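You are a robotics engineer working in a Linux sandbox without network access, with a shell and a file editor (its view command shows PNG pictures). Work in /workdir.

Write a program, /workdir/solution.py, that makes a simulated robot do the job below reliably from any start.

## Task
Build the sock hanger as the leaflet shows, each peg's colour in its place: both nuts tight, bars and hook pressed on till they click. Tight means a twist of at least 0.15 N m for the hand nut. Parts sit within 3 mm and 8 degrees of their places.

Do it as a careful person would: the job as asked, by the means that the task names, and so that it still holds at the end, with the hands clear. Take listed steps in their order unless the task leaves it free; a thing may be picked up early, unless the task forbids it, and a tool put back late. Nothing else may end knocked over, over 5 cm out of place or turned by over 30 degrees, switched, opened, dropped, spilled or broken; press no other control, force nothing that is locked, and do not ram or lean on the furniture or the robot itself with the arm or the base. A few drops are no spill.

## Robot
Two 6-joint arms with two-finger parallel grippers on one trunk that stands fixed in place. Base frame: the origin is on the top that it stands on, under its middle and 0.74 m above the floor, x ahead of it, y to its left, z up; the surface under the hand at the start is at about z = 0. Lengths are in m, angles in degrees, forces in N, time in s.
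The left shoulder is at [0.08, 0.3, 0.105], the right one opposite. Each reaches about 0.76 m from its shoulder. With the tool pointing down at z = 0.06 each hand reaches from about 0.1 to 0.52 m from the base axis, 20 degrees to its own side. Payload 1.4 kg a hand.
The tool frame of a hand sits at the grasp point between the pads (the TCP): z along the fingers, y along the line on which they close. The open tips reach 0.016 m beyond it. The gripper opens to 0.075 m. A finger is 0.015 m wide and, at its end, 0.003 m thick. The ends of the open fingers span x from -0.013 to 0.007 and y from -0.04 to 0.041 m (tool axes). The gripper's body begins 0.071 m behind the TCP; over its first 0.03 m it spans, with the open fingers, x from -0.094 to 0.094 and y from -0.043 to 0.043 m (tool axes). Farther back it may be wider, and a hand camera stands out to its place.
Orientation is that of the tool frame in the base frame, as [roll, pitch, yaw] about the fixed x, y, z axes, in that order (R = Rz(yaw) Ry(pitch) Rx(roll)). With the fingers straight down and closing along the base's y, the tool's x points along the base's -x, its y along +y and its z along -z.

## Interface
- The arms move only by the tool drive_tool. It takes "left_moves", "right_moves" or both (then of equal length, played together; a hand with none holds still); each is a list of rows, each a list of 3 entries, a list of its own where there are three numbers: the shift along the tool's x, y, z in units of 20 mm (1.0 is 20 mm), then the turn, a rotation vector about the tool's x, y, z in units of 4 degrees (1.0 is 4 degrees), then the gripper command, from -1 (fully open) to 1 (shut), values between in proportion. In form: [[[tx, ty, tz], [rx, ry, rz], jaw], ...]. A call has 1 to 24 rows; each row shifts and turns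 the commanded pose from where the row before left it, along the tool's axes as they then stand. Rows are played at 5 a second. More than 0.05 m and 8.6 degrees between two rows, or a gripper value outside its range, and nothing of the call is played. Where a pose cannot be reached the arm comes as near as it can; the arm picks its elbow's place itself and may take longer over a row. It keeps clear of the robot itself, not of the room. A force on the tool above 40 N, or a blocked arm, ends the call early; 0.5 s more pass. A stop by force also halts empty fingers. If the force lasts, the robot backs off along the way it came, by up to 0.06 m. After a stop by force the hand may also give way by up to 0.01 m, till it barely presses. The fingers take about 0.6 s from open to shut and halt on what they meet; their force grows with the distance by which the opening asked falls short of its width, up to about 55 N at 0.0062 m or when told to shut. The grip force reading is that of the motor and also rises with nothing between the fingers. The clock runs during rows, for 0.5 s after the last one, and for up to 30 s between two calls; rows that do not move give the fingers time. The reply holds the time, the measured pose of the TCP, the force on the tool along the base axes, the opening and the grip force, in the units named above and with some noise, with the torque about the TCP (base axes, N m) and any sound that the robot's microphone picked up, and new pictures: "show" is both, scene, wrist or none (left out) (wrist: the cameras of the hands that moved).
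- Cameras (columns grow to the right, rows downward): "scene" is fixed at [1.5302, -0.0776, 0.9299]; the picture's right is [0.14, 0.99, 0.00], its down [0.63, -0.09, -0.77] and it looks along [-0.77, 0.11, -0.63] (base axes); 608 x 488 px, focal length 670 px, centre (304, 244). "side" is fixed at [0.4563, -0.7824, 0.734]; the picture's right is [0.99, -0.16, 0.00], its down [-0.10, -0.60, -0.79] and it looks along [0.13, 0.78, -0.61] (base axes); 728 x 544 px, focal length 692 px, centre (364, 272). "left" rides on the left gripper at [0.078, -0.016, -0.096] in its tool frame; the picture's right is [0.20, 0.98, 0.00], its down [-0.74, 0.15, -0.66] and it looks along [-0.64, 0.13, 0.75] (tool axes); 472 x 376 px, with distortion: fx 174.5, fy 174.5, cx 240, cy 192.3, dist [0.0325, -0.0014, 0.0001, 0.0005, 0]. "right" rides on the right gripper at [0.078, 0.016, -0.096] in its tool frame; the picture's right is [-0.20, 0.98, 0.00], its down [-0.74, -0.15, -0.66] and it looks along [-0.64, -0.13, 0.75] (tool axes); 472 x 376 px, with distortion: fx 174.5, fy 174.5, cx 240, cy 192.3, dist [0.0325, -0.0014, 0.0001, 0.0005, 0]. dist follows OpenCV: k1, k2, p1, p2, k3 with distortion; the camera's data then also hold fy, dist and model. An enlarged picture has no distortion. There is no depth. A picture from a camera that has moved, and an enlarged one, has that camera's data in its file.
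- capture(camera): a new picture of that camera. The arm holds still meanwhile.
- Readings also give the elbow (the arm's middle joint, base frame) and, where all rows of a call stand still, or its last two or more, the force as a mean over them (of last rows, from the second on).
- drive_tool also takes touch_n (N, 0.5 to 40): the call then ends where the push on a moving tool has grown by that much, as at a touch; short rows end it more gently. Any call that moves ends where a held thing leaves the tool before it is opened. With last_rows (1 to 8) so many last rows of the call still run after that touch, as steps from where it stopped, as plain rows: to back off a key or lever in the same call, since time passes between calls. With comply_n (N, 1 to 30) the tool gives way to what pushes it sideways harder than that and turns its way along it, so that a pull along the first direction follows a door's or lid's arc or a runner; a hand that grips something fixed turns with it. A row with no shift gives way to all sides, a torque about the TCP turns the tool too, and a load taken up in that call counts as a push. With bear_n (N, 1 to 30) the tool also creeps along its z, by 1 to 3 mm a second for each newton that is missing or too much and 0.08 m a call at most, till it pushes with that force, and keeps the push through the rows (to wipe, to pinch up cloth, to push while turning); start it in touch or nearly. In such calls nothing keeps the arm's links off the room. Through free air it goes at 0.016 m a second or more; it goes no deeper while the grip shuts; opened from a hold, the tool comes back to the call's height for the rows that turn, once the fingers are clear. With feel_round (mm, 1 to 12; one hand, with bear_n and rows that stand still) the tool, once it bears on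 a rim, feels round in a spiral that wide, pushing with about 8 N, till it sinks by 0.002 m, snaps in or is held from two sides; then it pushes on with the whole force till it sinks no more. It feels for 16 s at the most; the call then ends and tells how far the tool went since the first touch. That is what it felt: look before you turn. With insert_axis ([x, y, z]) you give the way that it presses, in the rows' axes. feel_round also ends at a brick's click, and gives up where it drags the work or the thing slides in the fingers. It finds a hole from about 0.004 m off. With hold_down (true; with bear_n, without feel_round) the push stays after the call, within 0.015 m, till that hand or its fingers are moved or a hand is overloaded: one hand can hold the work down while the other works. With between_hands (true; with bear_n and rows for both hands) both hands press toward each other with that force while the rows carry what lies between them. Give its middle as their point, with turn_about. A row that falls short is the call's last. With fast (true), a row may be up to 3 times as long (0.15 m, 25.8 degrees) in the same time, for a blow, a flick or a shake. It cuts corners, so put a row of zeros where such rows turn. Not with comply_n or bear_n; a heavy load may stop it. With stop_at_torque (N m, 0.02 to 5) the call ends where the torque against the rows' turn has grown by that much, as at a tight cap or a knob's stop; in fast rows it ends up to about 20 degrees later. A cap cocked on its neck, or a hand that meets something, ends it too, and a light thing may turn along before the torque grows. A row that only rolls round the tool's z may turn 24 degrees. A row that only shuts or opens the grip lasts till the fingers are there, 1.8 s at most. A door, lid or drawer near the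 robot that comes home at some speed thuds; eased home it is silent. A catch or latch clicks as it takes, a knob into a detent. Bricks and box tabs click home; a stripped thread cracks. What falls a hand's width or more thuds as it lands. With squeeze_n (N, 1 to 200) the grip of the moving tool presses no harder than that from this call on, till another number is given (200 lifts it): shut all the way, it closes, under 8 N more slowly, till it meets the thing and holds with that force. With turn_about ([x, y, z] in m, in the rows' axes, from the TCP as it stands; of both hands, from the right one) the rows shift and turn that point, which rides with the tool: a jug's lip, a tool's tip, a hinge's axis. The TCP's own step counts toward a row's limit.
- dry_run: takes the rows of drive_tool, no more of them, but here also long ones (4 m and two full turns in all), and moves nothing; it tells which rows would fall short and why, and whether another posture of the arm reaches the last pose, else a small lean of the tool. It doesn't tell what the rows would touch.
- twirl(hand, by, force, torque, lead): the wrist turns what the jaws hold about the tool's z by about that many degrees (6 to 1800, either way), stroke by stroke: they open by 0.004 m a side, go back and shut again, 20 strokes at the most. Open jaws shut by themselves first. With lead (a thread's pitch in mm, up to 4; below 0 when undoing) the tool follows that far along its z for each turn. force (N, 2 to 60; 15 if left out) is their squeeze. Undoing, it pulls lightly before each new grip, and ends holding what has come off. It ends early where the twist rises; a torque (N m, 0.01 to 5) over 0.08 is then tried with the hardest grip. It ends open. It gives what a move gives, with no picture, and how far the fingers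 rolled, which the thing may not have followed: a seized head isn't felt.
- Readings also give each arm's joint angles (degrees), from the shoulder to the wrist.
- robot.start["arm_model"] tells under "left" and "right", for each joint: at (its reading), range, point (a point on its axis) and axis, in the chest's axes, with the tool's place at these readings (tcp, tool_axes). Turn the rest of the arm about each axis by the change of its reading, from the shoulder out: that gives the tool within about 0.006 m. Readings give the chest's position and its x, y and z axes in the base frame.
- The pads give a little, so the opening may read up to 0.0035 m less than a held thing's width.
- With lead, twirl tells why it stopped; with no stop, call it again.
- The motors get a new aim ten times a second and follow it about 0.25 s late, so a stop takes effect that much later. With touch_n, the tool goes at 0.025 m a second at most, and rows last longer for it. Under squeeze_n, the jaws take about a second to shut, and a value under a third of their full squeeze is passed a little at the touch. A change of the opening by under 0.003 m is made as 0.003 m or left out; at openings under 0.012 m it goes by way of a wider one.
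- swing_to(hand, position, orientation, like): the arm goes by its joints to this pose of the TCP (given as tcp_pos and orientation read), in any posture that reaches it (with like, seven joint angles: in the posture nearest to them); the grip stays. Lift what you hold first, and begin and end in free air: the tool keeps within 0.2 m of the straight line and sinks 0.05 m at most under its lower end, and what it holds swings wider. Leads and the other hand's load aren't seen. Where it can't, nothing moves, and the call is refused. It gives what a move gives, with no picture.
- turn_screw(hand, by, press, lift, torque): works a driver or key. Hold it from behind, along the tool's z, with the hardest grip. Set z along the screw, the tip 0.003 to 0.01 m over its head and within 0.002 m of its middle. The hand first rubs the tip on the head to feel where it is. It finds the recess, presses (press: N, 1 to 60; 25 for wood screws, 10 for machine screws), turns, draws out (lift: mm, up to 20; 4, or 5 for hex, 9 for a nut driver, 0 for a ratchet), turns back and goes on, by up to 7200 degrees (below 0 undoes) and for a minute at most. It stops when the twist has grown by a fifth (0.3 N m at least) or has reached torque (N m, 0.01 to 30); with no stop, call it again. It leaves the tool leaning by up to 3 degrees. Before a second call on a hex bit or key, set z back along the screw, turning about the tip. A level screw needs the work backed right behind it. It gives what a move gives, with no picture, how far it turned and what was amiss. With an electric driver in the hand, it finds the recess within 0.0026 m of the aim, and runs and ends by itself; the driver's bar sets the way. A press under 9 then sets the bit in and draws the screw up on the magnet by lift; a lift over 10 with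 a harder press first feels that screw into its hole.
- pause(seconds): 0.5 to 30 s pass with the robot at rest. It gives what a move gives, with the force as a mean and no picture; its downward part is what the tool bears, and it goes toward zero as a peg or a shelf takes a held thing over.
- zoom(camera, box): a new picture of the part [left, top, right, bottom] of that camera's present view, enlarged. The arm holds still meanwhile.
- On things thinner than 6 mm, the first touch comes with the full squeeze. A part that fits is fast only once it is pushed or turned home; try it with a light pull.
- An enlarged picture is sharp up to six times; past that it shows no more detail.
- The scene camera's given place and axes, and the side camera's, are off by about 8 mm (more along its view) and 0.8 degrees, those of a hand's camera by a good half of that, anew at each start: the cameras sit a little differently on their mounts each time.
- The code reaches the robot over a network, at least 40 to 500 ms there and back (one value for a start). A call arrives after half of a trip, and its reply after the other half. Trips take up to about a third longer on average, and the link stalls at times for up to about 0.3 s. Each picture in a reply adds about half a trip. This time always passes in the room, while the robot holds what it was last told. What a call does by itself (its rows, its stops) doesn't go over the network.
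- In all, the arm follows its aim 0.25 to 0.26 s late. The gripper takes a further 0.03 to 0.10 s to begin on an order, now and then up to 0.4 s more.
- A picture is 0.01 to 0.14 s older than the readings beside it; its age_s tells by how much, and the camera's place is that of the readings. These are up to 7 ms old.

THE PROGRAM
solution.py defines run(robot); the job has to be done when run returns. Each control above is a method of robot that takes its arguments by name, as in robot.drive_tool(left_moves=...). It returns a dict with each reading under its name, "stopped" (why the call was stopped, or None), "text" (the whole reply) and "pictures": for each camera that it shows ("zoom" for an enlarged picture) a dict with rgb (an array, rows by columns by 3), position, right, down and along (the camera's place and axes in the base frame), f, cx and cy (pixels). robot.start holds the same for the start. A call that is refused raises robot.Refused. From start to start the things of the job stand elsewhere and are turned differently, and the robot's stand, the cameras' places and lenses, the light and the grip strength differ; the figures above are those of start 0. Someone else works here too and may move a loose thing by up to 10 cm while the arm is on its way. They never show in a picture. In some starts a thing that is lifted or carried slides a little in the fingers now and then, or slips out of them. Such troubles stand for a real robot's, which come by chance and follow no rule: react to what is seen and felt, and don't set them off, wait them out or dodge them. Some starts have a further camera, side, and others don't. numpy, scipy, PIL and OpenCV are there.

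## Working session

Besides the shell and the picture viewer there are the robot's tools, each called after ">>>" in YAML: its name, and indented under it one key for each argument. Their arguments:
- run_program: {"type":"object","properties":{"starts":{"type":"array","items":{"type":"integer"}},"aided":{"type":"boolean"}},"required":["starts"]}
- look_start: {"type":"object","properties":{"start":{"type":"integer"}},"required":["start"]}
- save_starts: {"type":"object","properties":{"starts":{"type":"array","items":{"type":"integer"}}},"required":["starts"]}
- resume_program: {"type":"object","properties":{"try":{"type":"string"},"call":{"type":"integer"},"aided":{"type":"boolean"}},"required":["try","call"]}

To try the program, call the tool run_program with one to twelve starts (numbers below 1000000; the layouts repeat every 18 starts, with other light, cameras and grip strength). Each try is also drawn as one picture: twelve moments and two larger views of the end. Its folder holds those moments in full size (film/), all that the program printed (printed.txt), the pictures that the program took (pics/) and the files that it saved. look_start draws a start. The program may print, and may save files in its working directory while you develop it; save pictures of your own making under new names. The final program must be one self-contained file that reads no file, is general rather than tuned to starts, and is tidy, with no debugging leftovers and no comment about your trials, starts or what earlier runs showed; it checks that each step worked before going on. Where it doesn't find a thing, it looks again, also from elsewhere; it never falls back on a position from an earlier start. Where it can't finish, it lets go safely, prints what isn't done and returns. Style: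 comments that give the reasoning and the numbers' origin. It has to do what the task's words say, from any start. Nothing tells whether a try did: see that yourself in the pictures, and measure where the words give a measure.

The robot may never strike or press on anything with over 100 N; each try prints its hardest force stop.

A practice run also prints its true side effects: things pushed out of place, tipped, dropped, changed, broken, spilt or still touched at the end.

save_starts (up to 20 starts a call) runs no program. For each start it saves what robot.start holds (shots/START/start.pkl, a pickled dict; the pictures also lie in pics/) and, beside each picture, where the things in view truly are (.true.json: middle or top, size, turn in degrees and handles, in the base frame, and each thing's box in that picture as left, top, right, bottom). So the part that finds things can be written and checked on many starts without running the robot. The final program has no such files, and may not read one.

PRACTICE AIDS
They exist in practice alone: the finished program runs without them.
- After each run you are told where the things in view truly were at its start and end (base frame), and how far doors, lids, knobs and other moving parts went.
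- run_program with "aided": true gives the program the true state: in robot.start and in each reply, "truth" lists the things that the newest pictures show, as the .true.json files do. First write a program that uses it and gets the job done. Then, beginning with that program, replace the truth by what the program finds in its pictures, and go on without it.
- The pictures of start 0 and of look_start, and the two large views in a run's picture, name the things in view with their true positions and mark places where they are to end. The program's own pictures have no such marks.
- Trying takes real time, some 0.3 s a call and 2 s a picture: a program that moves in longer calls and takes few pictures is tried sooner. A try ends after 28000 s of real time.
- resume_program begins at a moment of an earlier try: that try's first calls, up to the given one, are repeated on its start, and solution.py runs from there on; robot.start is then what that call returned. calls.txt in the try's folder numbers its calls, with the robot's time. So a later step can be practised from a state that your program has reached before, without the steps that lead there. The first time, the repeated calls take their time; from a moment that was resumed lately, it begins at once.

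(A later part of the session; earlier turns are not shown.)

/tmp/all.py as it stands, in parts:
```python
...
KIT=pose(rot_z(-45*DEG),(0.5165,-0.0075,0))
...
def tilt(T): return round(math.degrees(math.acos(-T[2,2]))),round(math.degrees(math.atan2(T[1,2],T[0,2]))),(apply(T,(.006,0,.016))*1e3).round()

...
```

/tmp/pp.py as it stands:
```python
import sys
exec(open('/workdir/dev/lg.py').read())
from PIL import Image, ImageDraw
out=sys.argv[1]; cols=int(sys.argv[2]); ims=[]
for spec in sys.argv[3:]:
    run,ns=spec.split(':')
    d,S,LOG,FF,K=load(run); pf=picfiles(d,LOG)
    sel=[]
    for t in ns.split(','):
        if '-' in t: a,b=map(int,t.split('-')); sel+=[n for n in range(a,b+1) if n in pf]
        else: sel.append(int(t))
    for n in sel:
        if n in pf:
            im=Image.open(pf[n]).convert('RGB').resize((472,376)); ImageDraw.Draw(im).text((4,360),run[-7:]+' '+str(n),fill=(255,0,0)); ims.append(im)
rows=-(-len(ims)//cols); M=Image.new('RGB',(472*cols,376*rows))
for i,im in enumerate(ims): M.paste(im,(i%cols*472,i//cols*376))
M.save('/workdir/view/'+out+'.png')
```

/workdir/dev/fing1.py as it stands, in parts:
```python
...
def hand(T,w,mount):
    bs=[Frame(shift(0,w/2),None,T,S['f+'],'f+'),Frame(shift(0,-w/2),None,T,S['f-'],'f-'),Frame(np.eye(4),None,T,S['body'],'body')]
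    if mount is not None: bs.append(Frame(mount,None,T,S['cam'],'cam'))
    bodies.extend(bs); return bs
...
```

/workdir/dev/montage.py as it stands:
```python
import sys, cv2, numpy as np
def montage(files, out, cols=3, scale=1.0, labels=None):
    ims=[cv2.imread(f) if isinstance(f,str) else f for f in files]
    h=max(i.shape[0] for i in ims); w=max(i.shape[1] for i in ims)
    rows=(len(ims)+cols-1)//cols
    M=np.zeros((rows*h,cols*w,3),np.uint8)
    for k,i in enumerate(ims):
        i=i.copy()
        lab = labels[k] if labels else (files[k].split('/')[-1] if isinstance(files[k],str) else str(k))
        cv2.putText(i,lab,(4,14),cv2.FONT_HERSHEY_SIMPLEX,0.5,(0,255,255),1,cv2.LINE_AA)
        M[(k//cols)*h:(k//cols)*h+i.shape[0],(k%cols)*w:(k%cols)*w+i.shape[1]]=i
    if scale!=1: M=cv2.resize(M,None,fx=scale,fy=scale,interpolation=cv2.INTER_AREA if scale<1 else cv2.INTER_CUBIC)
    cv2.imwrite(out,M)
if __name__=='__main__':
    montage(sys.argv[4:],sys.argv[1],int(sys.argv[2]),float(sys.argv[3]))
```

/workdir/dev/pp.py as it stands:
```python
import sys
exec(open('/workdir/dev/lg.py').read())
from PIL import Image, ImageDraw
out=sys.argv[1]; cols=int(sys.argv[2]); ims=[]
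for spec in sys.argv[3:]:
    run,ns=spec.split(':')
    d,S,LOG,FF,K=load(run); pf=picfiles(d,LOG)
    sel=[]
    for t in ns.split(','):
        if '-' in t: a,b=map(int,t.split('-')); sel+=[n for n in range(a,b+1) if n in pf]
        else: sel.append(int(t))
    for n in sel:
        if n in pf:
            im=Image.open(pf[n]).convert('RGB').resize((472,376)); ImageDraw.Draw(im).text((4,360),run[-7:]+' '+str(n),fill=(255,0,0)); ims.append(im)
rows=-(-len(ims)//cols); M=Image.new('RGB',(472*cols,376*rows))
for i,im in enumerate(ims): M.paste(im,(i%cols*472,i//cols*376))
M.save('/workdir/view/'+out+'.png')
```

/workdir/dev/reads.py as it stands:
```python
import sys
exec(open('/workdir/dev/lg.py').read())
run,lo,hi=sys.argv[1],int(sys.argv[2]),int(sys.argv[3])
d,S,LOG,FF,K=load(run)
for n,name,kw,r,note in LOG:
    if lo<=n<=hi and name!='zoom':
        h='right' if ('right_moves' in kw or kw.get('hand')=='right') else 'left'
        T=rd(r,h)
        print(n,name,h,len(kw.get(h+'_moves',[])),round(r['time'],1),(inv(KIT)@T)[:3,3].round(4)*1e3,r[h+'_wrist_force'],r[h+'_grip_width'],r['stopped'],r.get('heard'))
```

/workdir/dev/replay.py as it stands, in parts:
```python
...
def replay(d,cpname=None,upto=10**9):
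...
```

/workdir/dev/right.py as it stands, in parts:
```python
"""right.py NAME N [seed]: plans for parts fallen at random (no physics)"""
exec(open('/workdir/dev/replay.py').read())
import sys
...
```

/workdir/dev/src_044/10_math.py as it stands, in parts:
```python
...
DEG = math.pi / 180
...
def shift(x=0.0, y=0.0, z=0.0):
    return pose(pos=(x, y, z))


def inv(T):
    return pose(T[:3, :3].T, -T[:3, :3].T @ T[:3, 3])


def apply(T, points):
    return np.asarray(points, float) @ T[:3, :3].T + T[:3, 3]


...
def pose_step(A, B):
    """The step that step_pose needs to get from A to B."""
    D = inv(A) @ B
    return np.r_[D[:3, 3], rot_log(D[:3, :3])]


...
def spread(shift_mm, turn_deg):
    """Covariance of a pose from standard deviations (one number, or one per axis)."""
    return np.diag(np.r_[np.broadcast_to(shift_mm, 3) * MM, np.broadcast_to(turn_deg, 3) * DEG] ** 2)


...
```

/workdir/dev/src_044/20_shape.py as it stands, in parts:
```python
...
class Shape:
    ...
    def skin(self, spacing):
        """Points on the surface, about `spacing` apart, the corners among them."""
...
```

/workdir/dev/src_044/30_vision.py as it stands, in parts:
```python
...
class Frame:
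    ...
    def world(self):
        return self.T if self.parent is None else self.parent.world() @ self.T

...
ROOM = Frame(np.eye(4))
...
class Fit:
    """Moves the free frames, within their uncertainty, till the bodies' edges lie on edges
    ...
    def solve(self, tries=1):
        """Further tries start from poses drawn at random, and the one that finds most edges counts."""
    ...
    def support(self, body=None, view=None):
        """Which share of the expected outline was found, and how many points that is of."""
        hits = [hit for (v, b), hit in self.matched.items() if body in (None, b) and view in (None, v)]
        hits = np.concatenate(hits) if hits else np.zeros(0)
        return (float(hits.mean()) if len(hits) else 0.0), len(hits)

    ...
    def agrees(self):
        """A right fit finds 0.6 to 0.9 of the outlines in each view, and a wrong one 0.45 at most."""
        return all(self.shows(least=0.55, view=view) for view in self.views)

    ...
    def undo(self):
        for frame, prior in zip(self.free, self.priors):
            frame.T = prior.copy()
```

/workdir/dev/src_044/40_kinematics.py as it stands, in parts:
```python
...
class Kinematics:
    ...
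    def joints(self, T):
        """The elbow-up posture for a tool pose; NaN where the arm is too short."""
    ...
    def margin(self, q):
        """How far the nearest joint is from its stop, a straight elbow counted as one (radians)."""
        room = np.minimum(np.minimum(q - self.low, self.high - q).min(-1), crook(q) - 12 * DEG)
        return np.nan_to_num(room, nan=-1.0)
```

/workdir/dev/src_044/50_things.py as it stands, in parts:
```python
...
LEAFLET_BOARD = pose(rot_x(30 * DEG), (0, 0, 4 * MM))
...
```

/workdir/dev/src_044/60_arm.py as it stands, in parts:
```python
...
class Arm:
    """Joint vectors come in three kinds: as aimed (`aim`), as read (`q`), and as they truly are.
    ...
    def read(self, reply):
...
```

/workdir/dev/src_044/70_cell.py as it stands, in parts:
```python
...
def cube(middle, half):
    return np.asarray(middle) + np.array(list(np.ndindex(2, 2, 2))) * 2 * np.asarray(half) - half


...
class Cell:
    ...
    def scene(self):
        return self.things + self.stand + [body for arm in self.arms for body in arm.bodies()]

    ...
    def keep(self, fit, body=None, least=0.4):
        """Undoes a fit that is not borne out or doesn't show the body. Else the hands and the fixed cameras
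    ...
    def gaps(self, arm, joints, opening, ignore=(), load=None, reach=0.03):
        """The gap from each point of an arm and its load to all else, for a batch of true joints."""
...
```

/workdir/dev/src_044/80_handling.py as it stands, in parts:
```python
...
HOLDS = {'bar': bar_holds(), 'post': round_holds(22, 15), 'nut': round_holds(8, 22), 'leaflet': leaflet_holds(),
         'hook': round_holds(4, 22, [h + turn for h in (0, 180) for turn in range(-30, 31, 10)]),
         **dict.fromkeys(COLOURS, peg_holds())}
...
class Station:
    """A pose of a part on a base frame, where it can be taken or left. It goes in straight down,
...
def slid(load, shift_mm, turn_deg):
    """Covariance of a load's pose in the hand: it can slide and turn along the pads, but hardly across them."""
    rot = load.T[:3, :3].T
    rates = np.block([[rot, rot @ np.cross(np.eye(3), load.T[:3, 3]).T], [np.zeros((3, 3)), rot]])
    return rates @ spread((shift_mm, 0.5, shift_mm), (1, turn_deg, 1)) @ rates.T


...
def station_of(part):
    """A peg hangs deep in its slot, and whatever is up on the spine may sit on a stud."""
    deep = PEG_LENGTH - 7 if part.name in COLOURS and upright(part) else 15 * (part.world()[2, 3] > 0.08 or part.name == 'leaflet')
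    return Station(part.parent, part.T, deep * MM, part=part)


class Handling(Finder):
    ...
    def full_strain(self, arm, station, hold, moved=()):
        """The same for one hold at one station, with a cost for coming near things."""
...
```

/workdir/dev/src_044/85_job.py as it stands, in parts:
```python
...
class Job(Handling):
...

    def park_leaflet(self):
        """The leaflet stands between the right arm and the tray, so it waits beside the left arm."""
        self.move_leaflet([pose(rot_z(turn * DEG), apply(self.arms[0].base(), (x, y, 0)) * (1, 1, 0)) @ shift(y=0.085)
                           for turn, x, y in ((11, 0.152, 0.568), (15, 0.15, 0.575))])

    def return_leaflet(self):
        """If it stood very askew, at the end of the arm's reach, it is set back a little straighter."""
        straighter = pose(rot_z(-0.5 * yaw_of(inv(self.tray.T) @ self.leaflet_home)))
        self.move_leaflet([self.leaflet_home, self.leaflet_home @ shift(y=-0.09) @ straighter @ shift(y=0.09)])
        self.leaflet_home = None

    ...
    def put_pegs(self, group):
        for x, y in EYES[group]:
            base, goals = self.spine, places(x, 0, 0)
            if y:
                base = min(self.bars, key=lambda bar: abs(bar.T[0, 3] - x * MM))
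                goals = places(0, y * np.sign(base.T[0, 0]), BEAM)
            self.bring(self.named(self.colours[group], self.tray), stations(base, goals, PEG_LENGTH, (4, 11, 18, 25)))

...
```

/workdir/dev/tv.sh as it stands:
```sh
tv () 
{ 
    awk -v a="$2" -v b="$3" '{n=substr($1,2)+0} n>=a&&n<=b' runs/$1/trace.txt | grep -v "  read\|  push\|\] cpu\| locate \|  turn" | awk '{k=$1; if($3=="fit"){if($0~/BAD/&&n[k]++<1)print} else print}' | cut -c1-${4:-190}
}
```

```bash
cd /workdir && export OMP_NUM_THREADS=1 OPENBLAS_NUM_THREADS=1 && cat > /tmp/a.py <<'E'
exec(open('/workdir/dev/replay.py').read())
c=replay('044_start3','over')
print('leaflet before', pose_step(KIT,c.leaflet.world())*MMD, 'home', pose_step(KIT,c.leaflet_home)*MMD)
try: c.return_leaflet()
except BaseException as e: print(repr(e))
print('leaflet', pose_step(KIT,c.leaflet.world())*MMD)
arm=c.arms[0]
print('errors', arm.errors[:3]*1e3, arm.errors[3:]/DEG)
st=station_of(c.leaflet)
for h in HOLDS['leaflet'][::9]+HOLDS['leaflet'][4::9]:
    T=st.world(); tools=np.array([T@h.reach,T@h.hover,shift(z=st.rise)@T@h.reach]); J=arm.joints(tools)
    print(tilt(h.T)[:2], (arm.kin.margin(J)/DEG).round(), (J[0]/DEG).round(), c.full_strain(arm,st,h), c.gaps(arm,J,h.opening,[c.leaflet]).min(1).round(3), c.full_strain(arm,Station(ROOM,c.leaflet_home,0.045),h,[c.leaflet]))
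E
python3 /tmp/a.py 2>&1 | tail -22
```

```text
leaflet before [-754.06  186.49    0.     -0.     -0.     56.16] home [ -63.46 -166.21    0.      0.      0.     -3.32]
the leaflet is not where it was
Trouble('the leaflet could not be moved')
leaflet [-756.18  198.32    0.     -0.     -0.     43.14]
errors [-14.24  -1.54   0.4 ] [ 0.05 -0.86 -0.36 -0.09  0.23  1.49 -3.8  -0.16  0.27  0.    0.01 -0.16  0.45  1.09  0.94  0.13  0.01  0.01  0.01  0.05  0.05  0.   -0.   -0.    0.    0.   -0.  ]
(61, 19) [-25. -51. -28.] [116. -13.  99. 109.  59. 143.] inf [0.03 0.03 0.03] 3.1458491548816143
(64, 17) [-32. -55. -32.] [118. -10.  99. 114.  60. 150.] inf [0.03 0.03 0.03] 1.1681561692568525
(66, 15) [-39. -58. -39.] [119.  -8.  99. 118.  61. 157.] inf [0.03 0.03 0.03] 1.3072687611334348
(69, 13) [-46. -61. -45.] [120.  -5. 100. 123.  61. 164.] inf [0.03 0.03 0.03] 4.128630976063962
(71, 11) [-52. -64. -52.] [121.  -3. 100. 127.  62. 170.] inf [0.03 0.03 0.03] 1.2041034201979302
(74, 10) [-59. -67. -59.] [121.  -0. 101. 131.  61. 177.] inf [0.03 0.03 0.03] 1.0412011514912385
(76, 8) [-59. -69. -59.] [ 122.    2.  102.  135.   61. -177.] inf [0.03 0.03 0.03] 0.538567444557492
(61, 19) [ -3. -36. -10.] [104. -21. 105.  91.  60. 119.] inf [0.03 0.03 0.03] inf
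(64, 17) [ -8. -42. -14.] [106. -19. 104.  96.  63. 126.] inf [0.03 0.03 0.03] 6.663632822855938
(66, 15) [-15. -48. -20.] [108. -16. 104. 101.  65. 133.] inf [0.03 0.03 0.03] 1.4196823604470974
(69, 13) [-24. -53. -26.] [109. -13. 104. 107.  67. 142.] inf [0.03 0.03 0.03] 0.6568752086466689
(71, 11) [-33. -58. -32.] [110. -10. 104. 113.  68. 151.] inf [0.03 0.03 0.03] 0.4107114143359104
(74, 10) [-42. -62. -41.] [111.  -7. 104. 119.  68. 160.] inf [0.03 0.03 0.03] 0.30234986660275126
(76, 8) [-51. -66. -51.] [112.  -4. 105. 125.  69. 169.] inf [0.03 0.03 0.03] 0.2466467799926232
```

```bash
cd /workdir && for d in shots/*; do echo -n "$(basename $d):$(ls $d/pics $d 2>/dev/null | grep -c 'side.png') "; done; echo; cat src/50_things.py | sed -n 60,132p; sed -n 1,94p src/30_vision.py
```

```text
0:1 1:1 10:1 100:1 11:1 12:1 13:1 14:1 15:1 16:1 17:1 18:1 19:1 2:1 20:1 20002:1 3:1 300003:1 4:1 5:1 54321:1 6:1 7:1 777777:1 8:1 9:1 
                  for (w0, z0), (w1, z1) in zip(widths, widths[1:])])


def nut_shape():
    return Shape([rod((0, 0, 0), (0, 0, 7), 7.1, 'steel'), rod((0, 0, 7), (0, 0, 21), 11, 'orange', sides=24),
                  rod((0, 0, 21), (0, 0, NUT_HEIGHT), 11, 'orange', 10.2, sides=24), hole(0, NUT_HEIGHT, 3)])


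def post_shape():
    return Shape([box(about(0, 100), about(0, 22.2), (0, PLATE), 'grey', 0.5),
                  rod((0, 0, PLATE), (0, 0, COLUMN_TOP), 7.5, 'grey'), rod((0, 0, COLUMN_TOP), (0, 0, 57.5), 5, 'grey'),
                  rod((0, 0, 57.5), (0, 0, POST_TOP), 5, 'grey', 4.1), hole(-STUD, PLATE, 3.4), hole(STUD, PLATE, 3.4)])


def hook_shape():
    bend = [(19.2 * math.cos(a), 0, 58.4 + 19.2 * math.sin(a)) for a in np.linspace(239.5, -21, 11) * DEG]
    wire = [(0, 0, 20.5), (0, 0, 33.2)] + bend
    return Shape([rod((0, 0, 0), (0, 0, 20.5), 11, 'white')] +
                 [rod(a, b, 4, 'white', sides=12, lines='outline') for a, b in zip(wire, wire[1:])])


# The leaflet's frame lies under the middle of its front edge, with y to the reader.
LEAFLET_WIDTH, LEAFLET_SLOPE, LEAFLET_DEPTH, BOARD = 423, 301, 191, 3
LEAFLET_BOARD = pose(rot_x(30 * DEG), (0, 0, 4 * MM))


def leaflet_shape():
    board = box(about(0, LEAFLET_WIDTH), (-BOARD, 0), (0, LEAFLET_SLOPE), 'paper')
    return Shape([Solid(*np.split(apply(LEAFLET_BOARD, board.corners), 2), 'paper', lines='outline'),
                  box(about(0, 420), (-LEAFLET_DEPTH, -3), (0, 4), 'paper', lines='outline'),
                  *(taper(about(x, 3), (-182, -4), 4, about(x, 3), about(-117, 3), 196, 'paper', 'none') for x in (-130, 130))])


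SHAPES = {'tray': tray_shape(), 'spine': spine_shape(), 'bar': bar_shape(), 'nut': nut_shape(),
          'post': post_shape(), 'hook': hook_shape(), 'leaflet': leaflet_shape(),
          **{paint: peg_shape(paint) for paint in COLOURS}}
SKINS = {name: shape.skin(0.03 if name == 'leaflet' else 0.008) for name, shape in SHAPES.items() if name != 'tray'}

# Sections of a finger along the tool's z: z, both ends in x, inner and outer face from the pad.
FINGER = [(13, -5.2, 6, 0.1, 2.1), (11, -7.3, 6.4, 0.2, 2.4), (-3, -19.8, 6.4, 0.4, 4.6),
          (-17, -32.5, 6.6, 1.2, 7.7), (-31, -44.5, 6.5, 2, 13.9), (-45, -61.6, 7, 3.3, 19.6),
          (-58, -95, 5, 4, 28), (-69, -95, 5, 4, 28)]
TIP, FULL_OPENING = 16, 75 * MM  # the tips touch things a little beyond where they are seen to end


def finger_shape(side):
    rings = [np.array(oblong((x0, x1), (side * y0, side * y1), z)) * MM for z, x0, x1, y0, y1 in FINGER]
    return Shape([Solid(a, b, 'black', lines='outline' if b[0, 2] > -50 * MM else 'none')
                  for a, b in zip(rings, rings[1:])])


def palm_shape(mount):
    """The gripper's body, and the camera on its stalk: a 20 mm cube just behind the lens."""
    cube = box(about(0, 21), about(0, 21), about(-15.5, 21), 'black').corners
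    return Shape([box((-95, 7), about(0, 90), (-88, -67), 'black', lines='none'),
                  rod((-44, 0, -88), (-44, 0, -195), 28.2, 'black', lines='outline'),
                  rod((-20, 0, -116), apply(mount, cube.mean(0)) / MM, 6, 'clear', sides=4, lines='none'),
                  Solid(*np.split(apply(mount, cube), 2), 'clear', lines='none')])


FINGER_SHAPES = {side: finger_shape(side) for side in (-1, 1)}
FINGER_SKINS = {side: np.r_[FINGER_SHAPES[side].skin(11 * MM),
                            np.array([(x, side * y, TIP) for x in (-5, 6) for y in (0, 3)]) * MM] for side in (-1, 1)}

# The arm's three links and its foot as round bars, and the post between the arms.
LINK_RADIUS = 0.046
LINK_SHAPES = [Shape([rod((0, 0, -30), (0, 0, length / MM + 30), LINK_RADIUS / MM, 'white', sides=8, lines='none')])
               for length in (UPPER_ARM, FOREARM, WRIST)]
FOOT_SHAPE = Shape([rod((0, 0, -105), (0, 0, 0), 42, 'black', sides=8, lines='none'),
                    box(about(0, 70.6), about(0, 200), (-105, -103), 'black', lines='outline'),
                    box(about(0, 76), about(0, 204), (-105, -35), 'clear', lines='none')])
TRUNK_SHAPE = Shape([rod((0, 0, z0), (0, 0, z1), r0, 'black', r1, sides=12, lines='none')
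                     for z0, z1, r0, r1 in ((0, 50, 51, 51), (50, 115, 46, 27), (115, 900, 22, 22))])

# ---------------------------------------------------------------- fitting shapes to pictures

class Frame:
    """A pose that is known only so well (cov), perhaps riding on another frame."""

    def __init__(self, T, cov=None, parent=None, shape=None, name=''):
        self.T, self.cov, self.parent, self.shape, self.name = T, cov, parent, shape, name

    def world(self):
        return self.T if self.parent is None else self.parent.world() @ self.T

    def chain(self):
        return [self] + (self.parent.chain() if self.parent else [])


ROOM = Frame(np.eye(4))


def colour_features(rgb):
    """Log brightness and two chroma values; shading changes only the first."""
    rgb = np.asarray(rgb, np.float32) + 14  # the offset keeps the grain of dark areas small
    total = rgb.sum(-1)
    return np.stack([0.5 * np.log(total), 2.2 * (rgb[..., 0] - rgb[..., 2]) / total,
                     1.3 * (2 * rgb[..., 1] - rgb[..., 0] - rgb[..., 2]) / total], -1)


PAINT_FEATURES = colour_features(list(PAINT.values()))


def camera_pose(picture):
    axes = np.array([picture['right'], picture['down'], picture['along']], float).T
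    return pose(Rotation.from_matrix(axes).as_matrix(), picture['position'])


class View:
    """A picture without distortion, and the frame of the camera that took it."""

    def __init__(self, picture, eye):
        self.rgb, self.eye = np.asarray(picture['rgb']), eye
        self.f, self.centre = picture['f'], np.array([picture['cx'], picture['cy']]) - 0.5
        self.size = np.array(self.rgb.shape[1::-1])
        self.blurred, self.shades = {}, []

    def features(self, blur):
        if blur not in self.blurred:
            self.blurred[blur] = colour_features(cv2.GaussianBlur(self.rgb.astype(np.float32), (0, 0), blur))
        return self.blurred[blur]

    def pixels(self, points):
        local = apply(inv(self.eye.world()), points)
        return self.centre + self.f * local[..., :2] / np.maximum(local[..., 2:], 1e-3)

    def rays(self, pixels):
        flat = (np.asarray(pixels, float) - self.centre) / self.f
        return unit(np.concatenate([flat, np.ones_like(flat[..., :1])], -1)) @ self.eye.world()[:3, :3].T

    def shows(self, body):
        """Whether the ball round a body reaches into the picture."""
        x, y, z = apply(inv(self.eye.world()) @ body.world(), body.shape.middle)
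        low, high = -self.centre / self.f, (self.size - self.centre) / self.f
        inside = np.r_[(x, y) - low * z, high * z - (x, y)] / np.hypot(1, np.r_[low, high])
        return min(inside.min(), z) > -body.shape.radius

    def on_level(self, pixels, height):
        rays, origin = self.rays(pixels), self.eye.world()[:3, 3]
        return origin + rays * (height - origin[2]) / rays[..., 2:]


def first_hits(bodies, origin, rays, own=None, skip=None):
    distance, paint = np.full(len(rays), np.inf), np.full(len(rays), -1)
    for body in bodies:
        T = body.world()
        start = (origin - T[:3, 3]) @ T[:3, :3]
        to_middle = T[:3, :3] @ (body.shape.middle - start)
        beside = to_middle @ to_middle - np.maximum(rays @ to_middle, 0) ** 2
        near = np.nonzero(beside < body.shape.radius ** 2)[0]
        if len(near):
            d, p = body.shape.cast(start, rays[near] @ T[:3, :3], skip[near] if body is own else None)
            paint[near], distance[near] = np.where(d < distance[near], p, paint[near]), np.minimum(d, distance[near])
    return distance, paint


class Outline:
    """Points along those edges of a body that a view should show, with the colour step
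    that is to be expected across each."""

    def __init__(self, view, body, scene, spacing):
        self.view, self.body = view, body
        shape, to_body = body.shape, inv(body.world()) @ view.eye.world()
        eye, to_cam = to_body[:3, 3], inv(to_body)
        sight = (shape.a + shape.b) / 2 - eye
        front1, front2 = np.sum(shape.n1 * sight, 1) < 0, np.sum(shape.n2 * sight, 1) < 0
        edges = np.nonzero(shape.drawn & ((front1 != front2) | (front1 & shape.sharp)))[0]
```

```bash
cd /workdir && export OMP_NUM_THREADS=1 OPENBLAS_NUM_THREADS=1 && cat > dev/leaf3.py <<'E'
exec(open('/workdir/dev/replay.py').read())
import io
def probe(self, arm, doubt):
    leaflet = self.leaflet
    leaflet.cov = doubt
    region = cube(apply(leaflet.world(), leaflet.shape.middle), (0.23, 0.23, 0.16))
    cameras = self.fixed + [arm.camera] * (arm.load is None)
    fit = self.fit([(camera, region) for camera in cameras], [leaflet], self.things, 4 if arm.load is None else 2)
    if arm.load is None:
        post=[f.T for f in fit.free]; ref=inv(leaflet.world()@LEAFLET_BOARD)@arm.hand.T; out=''
        for views,bodies in ((fit.views[:2],self.things),(fit.views[:2],self.things+arm.fingers),(fit.views[:1],self.things+arm.fingers)):
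            fit.undo()
            f=Fit(views,bodies,self.scene(),fit.free).solve(1)
            rel=inv(leaflet.world()@LEAFLET_BOARD)@arm.hand.T
            sup=[f.support(b) for b in arm.fingers]
            out+=' | %s %.1f sup %.2f/%d'%(((rel-ref)[:3,3]*1e3).round(1), np.linalg.norm(pose_step(ref,rel)[3:])/DEG, np.mean([s[0] for s in sup]), sum(s[1] for s in sup))
        for fr,T in zip(fit.free,post): fr.T=T
        sys.__stdout__.write(f'{RUN} {self.robot.n} {fit.agrees()}{out}\n')
    return self.keep(fit, leaflet, 0.55)
Job.see_leaflet=probe
for RUN in sys.argv[1:]:
    for cp,step in (('read','park_leaflet'),('over','return_leaflet')):
        if not os.path.exists(f'runs/{RUN}/cp_{cp}.pkl'): continue
        c=replay(RUN,cp)
        try:
            with contextlib.redirect_stdout(io.StringIO()): getattr(c,step)()
        except BaseException as e: print(repr(e)[:80])
E
(python3 dev/leaf3.py 044_start3 044_start2 044_start5 > /tmp/l1.txt 2>&1 &  python3 dev/leaf3.py 044_start9 044_start14 044_start17 > /tmp/l2.txt 2>&1; wait); cat /tmp/l1.txt /tmp/l2.txt | cut -c5-200
```

```text
start3 35 True | [-0.1  3.7 -1.1] 0.6 sup 0.00/0 | [1.  0.  0.3] 0.5 sup 0.97/71 | [ 1.8  1.5 -0. ] 0.5 sup 0.97/32
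start3 60 True | [ -3.8 -11.   -7.9] 5.3 sup 0.00/0 | [-15.2 -11.  -25.4] 7.2 sup 1.00/79 | [  1.7 -19.8 -12.9] 6.9 sup 1.00/33
start3 71 True | [-1.1 -0.8 23.2] 4.9 sup 0.00/0 | [-12.1 -10.    6.6] 1.9 sup 0.99/82 | [  0.9 -16.6  20.2] 4.6 sup 0.91/35
start3 88 True | [ 0.8 -2.4  0.5] 0.8 sup 0.00/0 | [-2.  -2.7  1.6] 1.6 sup 0.38/76 | [-7.2 -6.   8.1] 1.4 sup 0.87/32
start3 1009 True | [ 3.3  5.1 10.5] 6.9 sup 0.00/0 | [ 8.5 -9.3 17.7] 8.9 sup 0.36/74 | [-10.7  -3.2  15.9] 12.8 sup 0.53/27
ble('the leaflet could not be moved')
start2 35 True | [ 0.7  2.7 -0.7] 0.6 sup 0.00/0 | [ 1.6 -0.7  0.6] 0.4 sup 0.98/58 | [2.5 1.4 1. ] 0.5 sup 1.00/36
start2 55 True | [ 0.2 -0.1  3.1] 0.7 sup 0.00/0 | [ 0.5 -0.9  2.3] 1.1 sup 1.00/70 | [-0.5  0.1  1.5] 0.9 sup 1.00/39
start2 944 True | [ 0.4 -2.4  1.1] 0.5 sup 0.00/0 | [ 1.2 -2.9  4.3] 0.5 sup 1.00/71 | [-1.  -2.2  2.3] 0.4 sup 1.00/39
start2 963 True | [ 0.2  1.7 -0.8] 0.3 sup 0.00/0 | [ 0.5  1.6 -0. ] 0.3 sup 1.00/61 | [0.2 1.9 0.2] 0.3 sup 1.00/37
start5 35 True | [0.4 3.9 0.7] 0.6 sup 0.00/0 | [ 0.6 -0.6  0. ] 0.4 sup 0.86/105 | [2.2 2.9 1.1] 0.7 sup 0.89/38
start5 53 True | [-0.1 -0.1 -0.1] 0.5 sup 0.00/0 | [ 0.3 -0.9 -0.3] 0.3 sup 1.00/33 | [-0.1  0.8 -0.6] 0.5 sup 0.00/0
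start5 927 True | [ 0.2 -3.  -0.6] 0.8 sup 0.00/0 | [-2.4  1.4  0.2] 0.6 sup 1.00/40 | [ 0.4 -2.4 -0.9] 0.8 sup 0.00/1
start5 945 True | [ 0.2  1.8 -1.2] 0.3 sup 0.00/0 | [ 2.7 -0.2 -0.3] 0.4 sup 0.83/103 | [ 2.3 -0.2  0. ] 0.4 sup 0.92/38
start9 35 True | [1.  5.2 0.4] 0.6 sup 0.00/0 | [ 1.8 -4.   0.2] 0.6 sup 0.94/74 | [ 3.  -2.3  0.3] 0.6 sup 0.97/36
start9 54 True | [ 2.6 -2.7  5.9] 1.1 sup 0.00/0 | [ 2.6 -1.4  4.7] 1.0 sup 1.00/81 | [ 3.6 -2.2  5.5] 1.0 sup 1.00/37
start9 930 True | [ 1.1 -3.5  2.6] 0.3 sup 0.00/0 | [1.2 1.1 3.3] 0.5 sup 1.00/81 | [1.5 0.8 3.3] 0.5 sup 1.00/37
start9 949 True | [ 0.2  1.4 -1.5] 0.4 sup 0.00/0 | [ 1.7 -1.4 -0.4] 0.1 sup 0.98/71 | [ 1.5 -0.9 -0.5] 0.2 sup 0.97/34
start14 35 True | [1.6 6.6 1.9] 0.7 sup 0.00/0 | [1.3 6.3 2. ] 0.9 sup 0.71/32 | [5.  0.6 0.5] 0.7 sup 0.84/33
start14 54 True | [-0.5  0.1  0. ] 1.2 sup 0.00/0 | [-2.2 -4.   1.7] 1.0 sup 1.00/39 | [-2.2 -4.   1.7] 1.0 sup 1.00/39
start14 933 True | [-0.4 -0.9  0.2] 0.8 sup 0.00/0 | [-0.4 -1.3  0.2] 0.8 sup 0.10/40 | [-0.4 -2.  -0.3] 0.9 sup 0.00/40
start14 953 True | [-0.3 -2.4 -3.9] 0.8 sup 0.00/0 | [-0.7 -0.2 -0.4] 0.4 sup 0.69/33 | [-0.1  0.3 -0.5] 0.5 sup 0.66/33
start17 38 True | [-0.3  0.7  0.3] 0.3 sup 0.00/0 | [ 1.9 -4.6  1.7] 0.2 sup 0.97/70 | [ 2.1 -3.8  1.5] 0.2 sup 0.97/34
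start17 57 True | [ 1.7 -2.   3.7] 1.1 sup 0.00/0 | [3.  0.  2.6] 0.9 sup 0.99/66 | [ 3.7 -1.9  3.5] 1.5 sup 0.75/24
start17 1017 True | [ 0.7 -3.3  1. ] 0.6 sup 0.00/0 | [0.7 0.1 2.8] 0.2 sup 0.98/63 | [ 0.6 -0.   2.6] 0.2 sup 1.00/21
start17 1037 True | [ 0.4  0.5 -2.3] 0.2 sup 0.00/0 | [ 2.  -2.1 -0.5] 0.3 sup 0.97/71 | [ 1.7 -1.9 -0.2] 0.4 sup 0.97/34
```

```bash
cd /workdir && awk '{n=substr($1,2)+0} n>=35&&n<=53' runs/044_start3/trace.txt | cut -c1-200; python3 dev/pp.py m67 4 044_start3:39-52; python3 dev/reads.py 044_start3 36 53 | cut -c1-200
```

```text
[35 58s] fit 128 0.92/1546 left:3.8,0.6 cam:1.2,0.1 cam:2.6,0.1 leaflet:3.3,0.7(0.90/430) cpu0.3
[35 58s] leaflet [ -63.46 -166.21    0.      0.      0.     -3.32]
[41 66s] fit 129 0.91/1447 left:4.6,0.5 cam:0.3,0.0 cam:2.4,0.0 leaflet:4.8,0.8(0.84/361) cpu0.3
[41 66s] leaflet [ -57.66 -160.15   35.21    0.6    -0.54   -2.91]
[45 79s] fit 130 0.83/740 left:14.6,2.6 cam:3.4,0.1 cam:1.8,0.1 leaflet:17.7,3.7(0.76/343) cpu0.3
[45 79s] leaflet [-706.99  206.19   70.65    0.98   -5.69   55.72]
[53 88s] fit 131 0.87/959 BAD[0.93, 0.9, 0.16] left:1.9,0.6 cam:0.6,0.0 cam:3.3,0.0 leaflet:18.4,8.6(0.80/411) cpu0.2
36 drive_tool left 10 61.8 [ -66.9 -288.6  252. ] [-0.6, 3.3, -1.3] 0.0449 None None
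37 swing_to left 0 62.7 [ -67.7 -286.9  249.8] [-0.7, 0.0, -0.8] 0.0449 None None
38 drive_tool left 1 63.7 [ -67.8 -286.9  249.5] [-0.2, -0.1, 1.7] 0.0026 None None
39 drive_tool left 6 65.6 [ -67.9 -286.   280.6] [-0.7, 8.1, -7.2] 0.0026 None None
42 drive_tool left 24 73.7 [-281.9   76.4  420.7] [1.1, -1.5, 0.7] 0.0026 None None
43 drive_tool left 24 79.1 [-603.5  109.   303.3] [-2.1, 1.0, -1.0] 0.0026 None None
46 drive_tool left 7 81.9 [-614.7   99.1  254.6] [-2.0, 1.2, 1.7] 0.0026 None None
47 drive_tool left 6 83.7 [-610.7  103.2  246.1] [-1.7, 0.5, 6.5] 0.0026 None None
48 swing_to left 0 84.7 [-610.4  104.3  245.8] [-3.1, -1.5, 8.4] 0.0026 None None
49 drive_tool left 1 85.7 [-614.8  102.   234. ] [-0.5, -0.6, 0.3] 0.0454 None None
50 drive_tool left 9 88.2 [-635.3  112.6  298.3] [8.6, 2.5, -5.8] 0.0454 None None
```

View /workdir/view/m67.png

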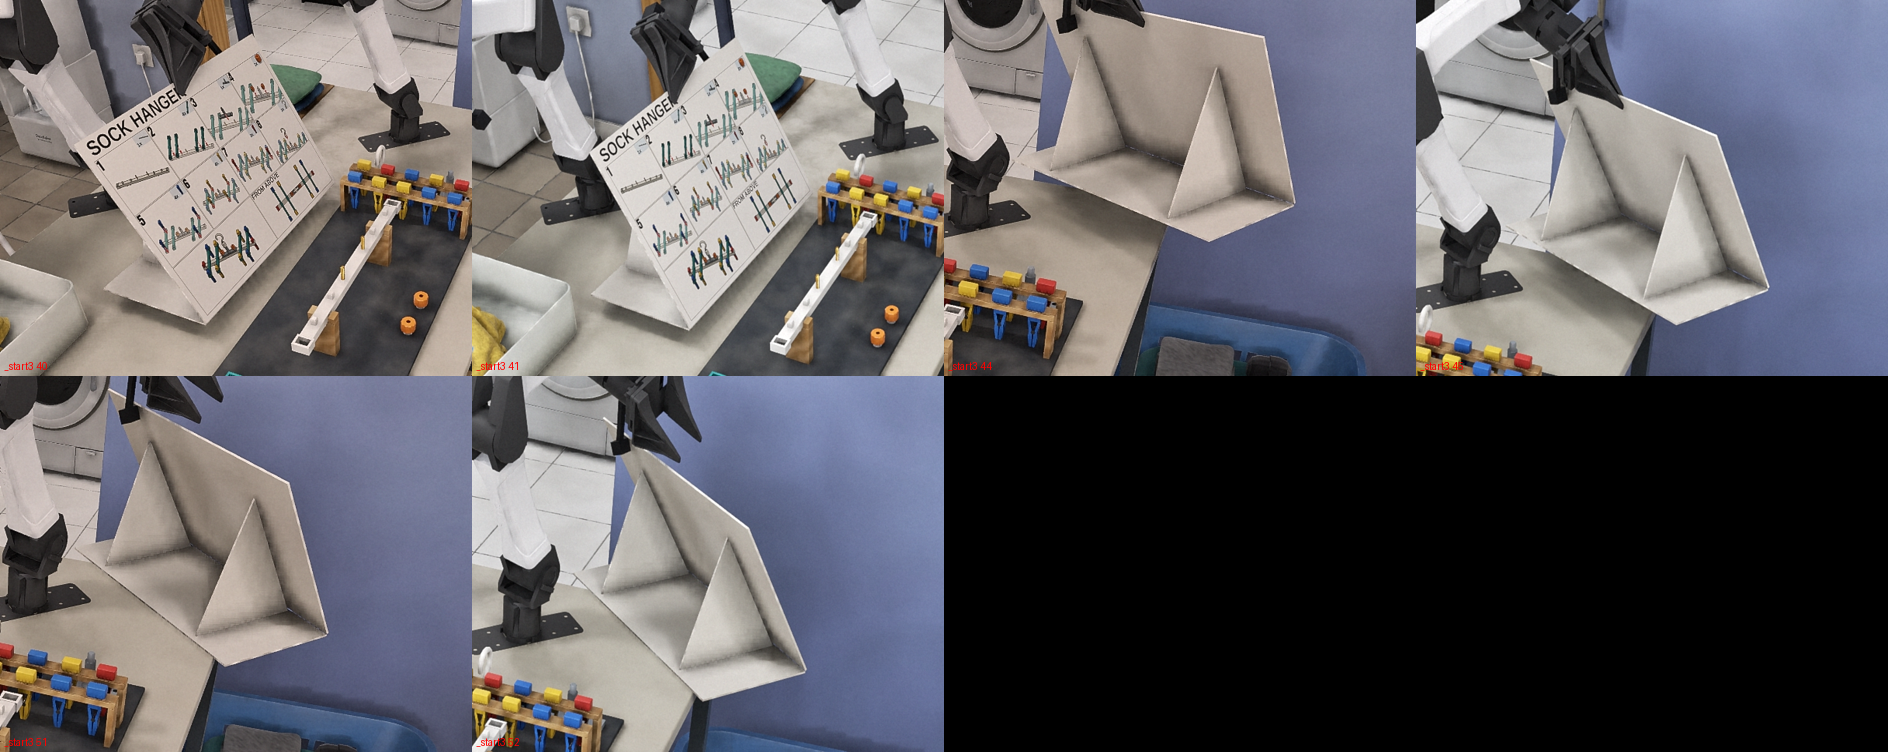

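```bash
cd /workdir && export OMP_NUM_THREADS=1 OPENBLAS_NUM_THREADS=1 && cat > dev/leaf3.py <<'E'
exec(open('/workdir/dev/replay.py').read())
import io
def probe(self, arm, doubt):
    leaflet = self.leaflet
    leaflet.cov = doubt
    region = cube(apply(leaflet.world(), leaflet.shape.middle), (0.23, 0.23, 0.16))
    cameras = self.fixed + [arm.camera] * (arm.load is None)
    fit = self.fit([(camera, region) for camera in cameras], [leaflet], self.things, 4 if arm.load is None else 2)
    if arm.load is not None:
        post=[f.T for f in fit.free]; out=' %s %.2f'%((pose_step(KIT,leaflet.world())*MMD).round(1),fit.support(leaflet)[0]); ref=leaflet.world()
        fit.undo(); out+=' prior %s'%((pose_step(leaflet.world(),ref)*MMD).round())
        for views,free,cov in ((fit.views,fit.free[1:],slid(leaflet,8,6)+spread(7,1.5)),(fit.views[:1],fit.free[1:],slid(leaflet,8,6)+spread(7,1.5)),(fit.views,fit.free[1:],spread(20,8))):
            fit.undo(); leaflet.cov=cov
            f=Fit(views,self.things,self.scene(),free).solve(3)
            out+=' | %s %.2f'%((pose_step(ref,leaflet.world())*MMD).round(), f.support(leaflet)[0])
        for fr,T in zip(fit.free,post): fr.T=T
        sys.__stdout__.write(f'{RUN[4:]} {self.robot.n}{out}\n'.replace('. ',' ').replace('  ',' ').replace('  ',' ').replace('.]',']').replace('-0 ','0 '))
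    return self.keep(fit, leaflet, 0.55)
Job.see_leaflet=probe
for RUN in sys.argv[1:]:
    for cp,step in (('read','park_leaflet'),('over','return_leaflet')):
        if not os.path.exists(f'runs/{RUN}/cp_{cp}.pkl'): continue
        c=replay(RUN,cp)
        try:
            with contextlib.redirect_stdout(io.StringIO()): getattr(c,step)()
        except BaseException as e: print(repr(e)[:80])
E
(python3 dev/leaf3.py 044_start3 044_start2 044_start8 > /tmp/l1.txt 2>&1 &  python3 dev/leaf3.py 044_start9 044_start14 044_start17 > /tmp/l2.txt 2>&1; wait); cat /tmp/l1.txt /tmp/l2.txt | cut -c1-220
```

```text
start3 41 [ -57.7 -160.1 35.2 0.6 -0.5 -2.9] 0.84 prior [ 5 6 6 1 0 0] | [ 1 0 1 0 0 0] 0.84 | [0 0 -1 0 0 0] 0.83 | [ 1 1 1 0 0 0] 0.84
start3 45 [-707 206.2 70.6 1 -5.7 55.7] 0.76 prior [ 34 -15 11 -2 -5 -0] | [ 3 -5 4 0 0 0] 0.72 | [-5 6 -1 0 -1 1] 0.94 | [ 3 -5 4 0 0 0] 0.70
start3 77 [-740.9 180.2 25 -1.4 -1.5 49.2] 0.95 prior [ 7 -24 -4 -2 -1 2] | [ 3 -2 2 0 0 -0] 0.93 | [ 2 -2 2 0 0 -0] 0.94 | [ 3 -2 3 0 0 -0] 0.93
start3 80 [-736.9 185.9 64.4 0.2 -0.9 55.9] 0.91 prior [ 7 2 5 0 -1 0] | [ 0 0 0 0 0 -0] 0.91 | [0 0 0 0 0 -0] 0.97 | [ 0 0 0 0 0 -0] 0.91
Trouble('the leaflet could not be moved')
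start2 42 [ -76.5 -165.4 32.3 0 -0.8 9.2] 0.89 prior [ 3 2 1 0 0 0] | [ 0 0 0 0 0 0] 0.89 | [ 4 4 4 0 0 0] 0.94 | [ 0 0 0 0 0 0] 0.89
start2 47 [-737.8 200.4 53.2 -1.2 -0.4 56.1] 0.89 prior [-2 -3 -3 -1 0 -0] | [ 0 0 0 0 0 -0] 0.89 | [10 -5 7 1 0 0] 0.84 | [ 0 0 0 0 0 -0] 0.89
start2 950 [-748.3 207.5 29.7 0 -0.8 55.9] 0.91 prior [ 3 2 1 0 -1 -1] | [0 0 -1 0 0 -0] 0.92 | [11 -5 9 1 0 0] 0.86 | [0 0 -1 0 0 -0] 0.92
start2 955 [ -77 -171.4 63.4 -1.3 -2  8.8] 0.86 prior [-3 1 0 0 0 1] | [0 0 0 0 0 -0] 0.86 | [ 2 2 2 0 0 0] 0.93 | [0 0 0 0 0 -0] 0.86
start8 41 [ -73 -175.4 35.1 1 -1  1.2] 0.76 prior [ 1 4 4 2 0 0] | [0 0 -1 0 0 -0] 0.78 | [ 7 2 3 -1 0 0] 0.83 | [0 0 0 0 0 -0] 0.77
start8 46 [-721.6 197.2 49.3 -2.1 -1.9 56.2] 0.90 prior [ 6 -12 -10 -3 -1 -0] | [ 0 0 0 0 0 -0] 0.90 | [10 -7 8 1 0 -0] 0.95 | [ 0 0 0 0 0 -0] 0.89
start8 946 [-734.7 204.4 25.7 -0.6 -0.8 56 ] 0.92 prior [ 2 0 -3 -1 0 -1] | [ 0 1 -1 0 0 -0] 0.91 | [10 -6 8 1 0 -0] 0.95 | [ 0 1 -1 0 0 -0] 0.91
start8 951 [ -82.6 -179 61 -0.7 0.2 0.9] 0.75 prior [-7 3 3 1 1 1] | [0 0 0 0 0 -0] 0.76 | [ 4 3 3 0 0 0] 0.72 | [0 0 0 0 0 0] 0.75
start9 42 [ -55.6 -162.1 37  0.6 -0.8 -8.5] 0.93 prior [ 6 6 6 1 0 0] | [ 2 1 2 0 0 0] 0.94 | [0 0 0 0 0 0] 0.91 | [ 2 1 2 0 0 0] 0.94
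start9 46 [-706.9 202.9 56.6 -1.5 -2.5 55.3] 0.94 prior [ 7 -14 -2 -3 -2 -0] | [ 1 -1 0 0 0 -0] 0.95 | [ 1 -1 1 0 0 -0] 0.99 | [ 1 -1 0 0 0 -0] 0.95
start9 937 [-732.7 211.9 37  0.6 -0.5 55.6] 0.96 prior [ 9 -4 5 0 -1 -1] | [ 3 -3 2 0 0 -0] 0.96 | [ 2 -2 2 0 0 -0] 0.99 | [ 3 -3 3 0 0 -0] 0.96
start9 941 [ -63.4 -165.9 63.3 -0.2 -0.7 -8.3] 0.87 prior [-2 4 3 1 0 1] | [ 1 0 1 0 0 0] 0.87 | [ 1 0 1 0 0 0] 0.85 | [ 1 1 1 0 0 0] 0.86
start14 41 [ -86.5 -184 32.1 -0.4 -0.5 6.3] 0.69 prior [ 2 1 3 0 0 0] | [ 0 0 0 0 0 -0] 0.69 | [ 4 3 3 0 0 0] 0.95 | [ 0 0 0 0 0 -0] 0.69
start14 46 [-716.8 205.1 57.9 -0.9 0.1 56.9] 0.95 prior [-3 -5 1 -1 -1 1] | [0 0 0 0 0 0] 0.95 | [0 0 0 0 0 0] 0.95 | [0 0 0 0 0 0] 0.95
start14 940 [-723.4 220.9 34.9 0.6 -0.5 54.6] 0.98 prior [ 2 -3 2 -1 -1 -1] | [-1 0 0 0 0 0] 0.98 | [-1 0 0 0 0 0] 0.98 | [-1 1 0 0 0 0] 0.98
start14 945 [ -87 -188.3 57.3 -1 -1.1 6.4] 0.64 prior [-3 0 0 1 0 1] | [0 0 0 0 0 -0] 0.65 | [ 3 2 2 0 0 0] 0.89 | [0 0 0 0 0 -0] 0.66
start17 44 [ -55.3 -171.7 32.7 0.2 -0.3 -5.1] 0.98 prior [ 5 0 3 0 0 -0] | [ 0 0 0 0 0 0] 0.98 | [-1 -1 0 0 0 0] 0.96 | [ 1 0 0 0 0 0] 0.98
start17 49 [-707 198.4 50.4 -2.3 -2.3 55.1] 0.96 prior [ 17 -17 -5 -3 -2 -1] | [ 1 -1 0 0 0 -0] 0.96 | [ 0 -2 1 0 0 -0] 0.99 | [ 1 -1 0 0 0 -0] 0.96
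start17 1024 [-727.6 200.6 30.4 -0.2 -0.7 55.2] 0.97 prior [ 9 -3 2 0 -1 -1] | [ 1 -1 1 0 0 -0] 0.97 | [ 0 -1 0 0 0 -0] 0.99 | [ 1 -1 1 0 0 -0] 0.97
start17 1029 [ -58.8 -172.5 64.6 -0.2 -1 -4.2] 1.00 prior [-3 1 2 0 0 2] | [0 0 0 0 0 -0] 1.00 | [ 0 0 0 0 0 0] 1.00 | [ 0 0 0 0 0 0] 1.00
```

```bash
cd /workdir && . dev/tv.sh && tv 044_start15 795 850 230; python3 dev/reads.py 044_start15 818 832 | cut -c1-160; tv 044_start17 270 312 200
```

```text
[798 1196s] blue [ 0.02 -0.32 -0.49 -0.25  0.53  1.45] spine [-0.75 -0.9   0.13  0.46 -0.01 -0.15]
[798 1196s] checkpoint blue
[798 1196s] plan yellow 7.1 288 [('left', [-272.0, 46.0, 76.0], (77, -1), 138), ('left', [80.0, 81.0, 106.0], (77, -1), 62)]
[804 1206s]   grip [ 0.59 -0.51 -0.11]
[806 1209s]   lift 0.018 [-1.51 -0.32 16.86] [-0.27  0.38 -0.15] [-0.2 -0.1 -3. ]
[807 1210s]   lift 0.036 [-0.56  0.04 36.12] [-0.05 -0.04  0.21] [ 3.1  0.7 -2.2]
[815 1218s]   over [-0.68 -3.19  5.22] aside [0. 0.] roll 0.2 crook 62
[819 1221s]   peck 11 seen [-0.35 -0.68 -6.25] [ 0.07 -0.49 -1.43] base [-0.06  0.03  0.1   0.11  0.24  0.  ]
[820 1223s]   down [ 1.01  0.59  8.1   0.09 -0.57 -0.  ] [ 0.9 -0.5  1.2]
[824 1226s] yellow [ 0.78  0.16  0.43  0.34 -1.35  0.61] spine [-0.67 -0.23  1.69  3.84  0.22 -0.21]
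[824 1226s] plan yellow 2.5 211 [('right', [-272.0, -92.0, 76.0], (38, 89), 67), ('right', [79.0, -83.0, 102.0], (42, 90), 60)]
[829 1240s] fit 311 0.17/1169 BAD[0.21, 0.13] right:2.5,0.7 cam:0.5,0.1 yellow:4.8,0.8(0.40/68) cpu0.2
[832 1243s] fit 312 0.19/1151 BAD[0.21, 0.17] x5 right:2.3,0.5 cam:1.6,0.1 yellow:3.4,0.6(0.31/59) cpu0.8
[834 1243s] tray [-26.01   4.46   0.    -0.01   0.01   1.62]
[837 1249s]   grip [0.48 0.31 0.1 ]
[839 1252s]   lift 0.018 [-0.98  0.07 16.09] [ 0.05  0.31 -0.18] [-0.5 -2.6 -3.3]
[840 1254s]   lift 0.036 [-0.96 -0.67 38.14] [-0.22 -0.3  -0.1 ] [ 0.8  1.9 -0.8]
[848 1261s]   over [0.06 1.11 5.45] aside [0. 0.] roll 0.1 crook 54
820 drive_tool left 7 1223.4 [ 72.1  76.2 131.4] [0.9, -0.5, 1.2] 0.023 None None
821 drive_tool left 1 1224.4 [ 72.3  75.7 131.3] [-0.1, -0.8, 1.4] 0.0392 None None
822 drive_tool left 3 1225.7 [ 64.2  78.3 149.5] [3.1, -2.5, -0.3] 0.0392 None None
825 drive_tool left 23 1233.0 [-359.6   47.4  378.7] [-0.4, -0.3, -2.5] 0.0392 None None
826 drive_tool right 24 1238.6 [-261.1 -102.5  184. ] [1.8, 3.8, 1.9] 0.0291 None None
827 drive_tool right 3 1239.8 [-284.  -103.2  138. ] [-0.2, 0.1, 1.8] 0.0291 None None
830 pause left 0 1242.7 [-359.8   47.4  378.9] [-0.3, 0.1, -1.2] 0.0392 None None
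[271 336s]   grip [ 0.9   0.13 -0.64]
[278 345s] EXTRA {'heard': 'snap'}
[287 352s] tray [ 1.11 -0.11 -0.    0.    0.   -0.07]
[290 354s] bar [ 0.67  0.25 -0.82  0.9  -0.19  0.12] spine [ 0.43 -0.01  0.13  0.84 -0.15  0.04]
[290 354s] press right bar (30, -90) 12.3 34.0 46
[296 362s] TROUBLE the bar is not where it was
[298 362s] tray [-0.6  -0.06  0.    0.   -0.    0.02]
[300 362s] strays []
[306 373s] press right bar (30, -90) 29.3 34.0 47
```

```bash
cd /workdir && export OMP_NUM_THREADS=1 OPENBLAS_NUM_THREADS=1 && ls runs/044_start15 | head -30 | tr '\n' ' '; cat > /tmp/a.py <<'E'
exec(open('/workdir/dev/replay.py').read())
c=replay('044_start15','blue',upto=828)
orig=Arm.follow
def follow(arm,path,*a,**k):
    if arm.robot.n>=819:
        out=[]
        for body in c.things:
            g=c.gaps(arm,path,arm.width,[b for b in c.scene() if b is not body],load=arm.load,reach=0.04)
            if body is not arm.load and g.min()<0.025:
                i,j=np.unravel_index(g.argmin(),g.shape); sk=arm.skin(arm.width)
                out.append((body.name,round(g.min()*1e3,1),int(i),len(path),(sk[j]*1e3).round().tolist() if j<len(sk) else 'link'))
        print(arm.robot.n+1,arm.side,out)
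    return orig(arm,path,*a,**k)
Arm.follow=follow
try: c.put_pegs(1)
except BaseException as e: print(repr(e))
E
python3 /tmp/a.py 2>&1 | tail -8 | cut -c1-700;  python3 dev/pp.py m68 4 044_start15:823-829
```

```text
calls.txt cp_back.pkl cp_bars.pkl cp_blue.pkl cp_end.pkl cp_hook.pkl cp_loose.pkl cp_nut1.pkl cp_nut2.pkl cp_over.pkl cp_parked.pkl cp_post.pkl cp_read.pkl cp_ready.pkl cp_red.pkl cp_staged.pkl cp_yellow.pkl film film.png log.pkl pics printed.txt solution.py trace.txt 820 left [('bar', np.float64(1.5), 2, 5, [88.0, -17.0, -123.0]), ('bar', np.float64(0.1), 3, 5, 'link'), ('nut', np.float64(21.8), 1, 5, [87.0, -28.0, -93.0]), ('post', np.float64(20.1), 4, 5, [7.0, -45.0, -67.0])]
822 left [('yellow', np.float64(7.5), 0, 4, [-5.0, -20.0, 16.0]), ('bar', np.float64(-3.2), 3, 4, [85.0, -28.0, -123.0]), ('bar', np.float64(10.4), 0, 4, [6.0, 23.0, 16.0]), ('post', np.float64(21.4), 0, 4, [5.0, -48.0, -69.0])]
825 left [('yellow', np.float64(8.4), 0, 71, [6.0, -20.0, 16.0]), ('bar', np.float64(2.3), 1, 71, [88.0, -17.0, -123.0]), ('bar', np.float64(21.0), 0, 71, [6.0, 23.0, 16.0]), ('nut', np.float64(19.1), 2, 71, [94.0, -30.0, -101.0])]
826 right [('yellow', np.float64(15.2), 94, 95, [6.0, -18.0, 16.0])]
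End('end of log')
```

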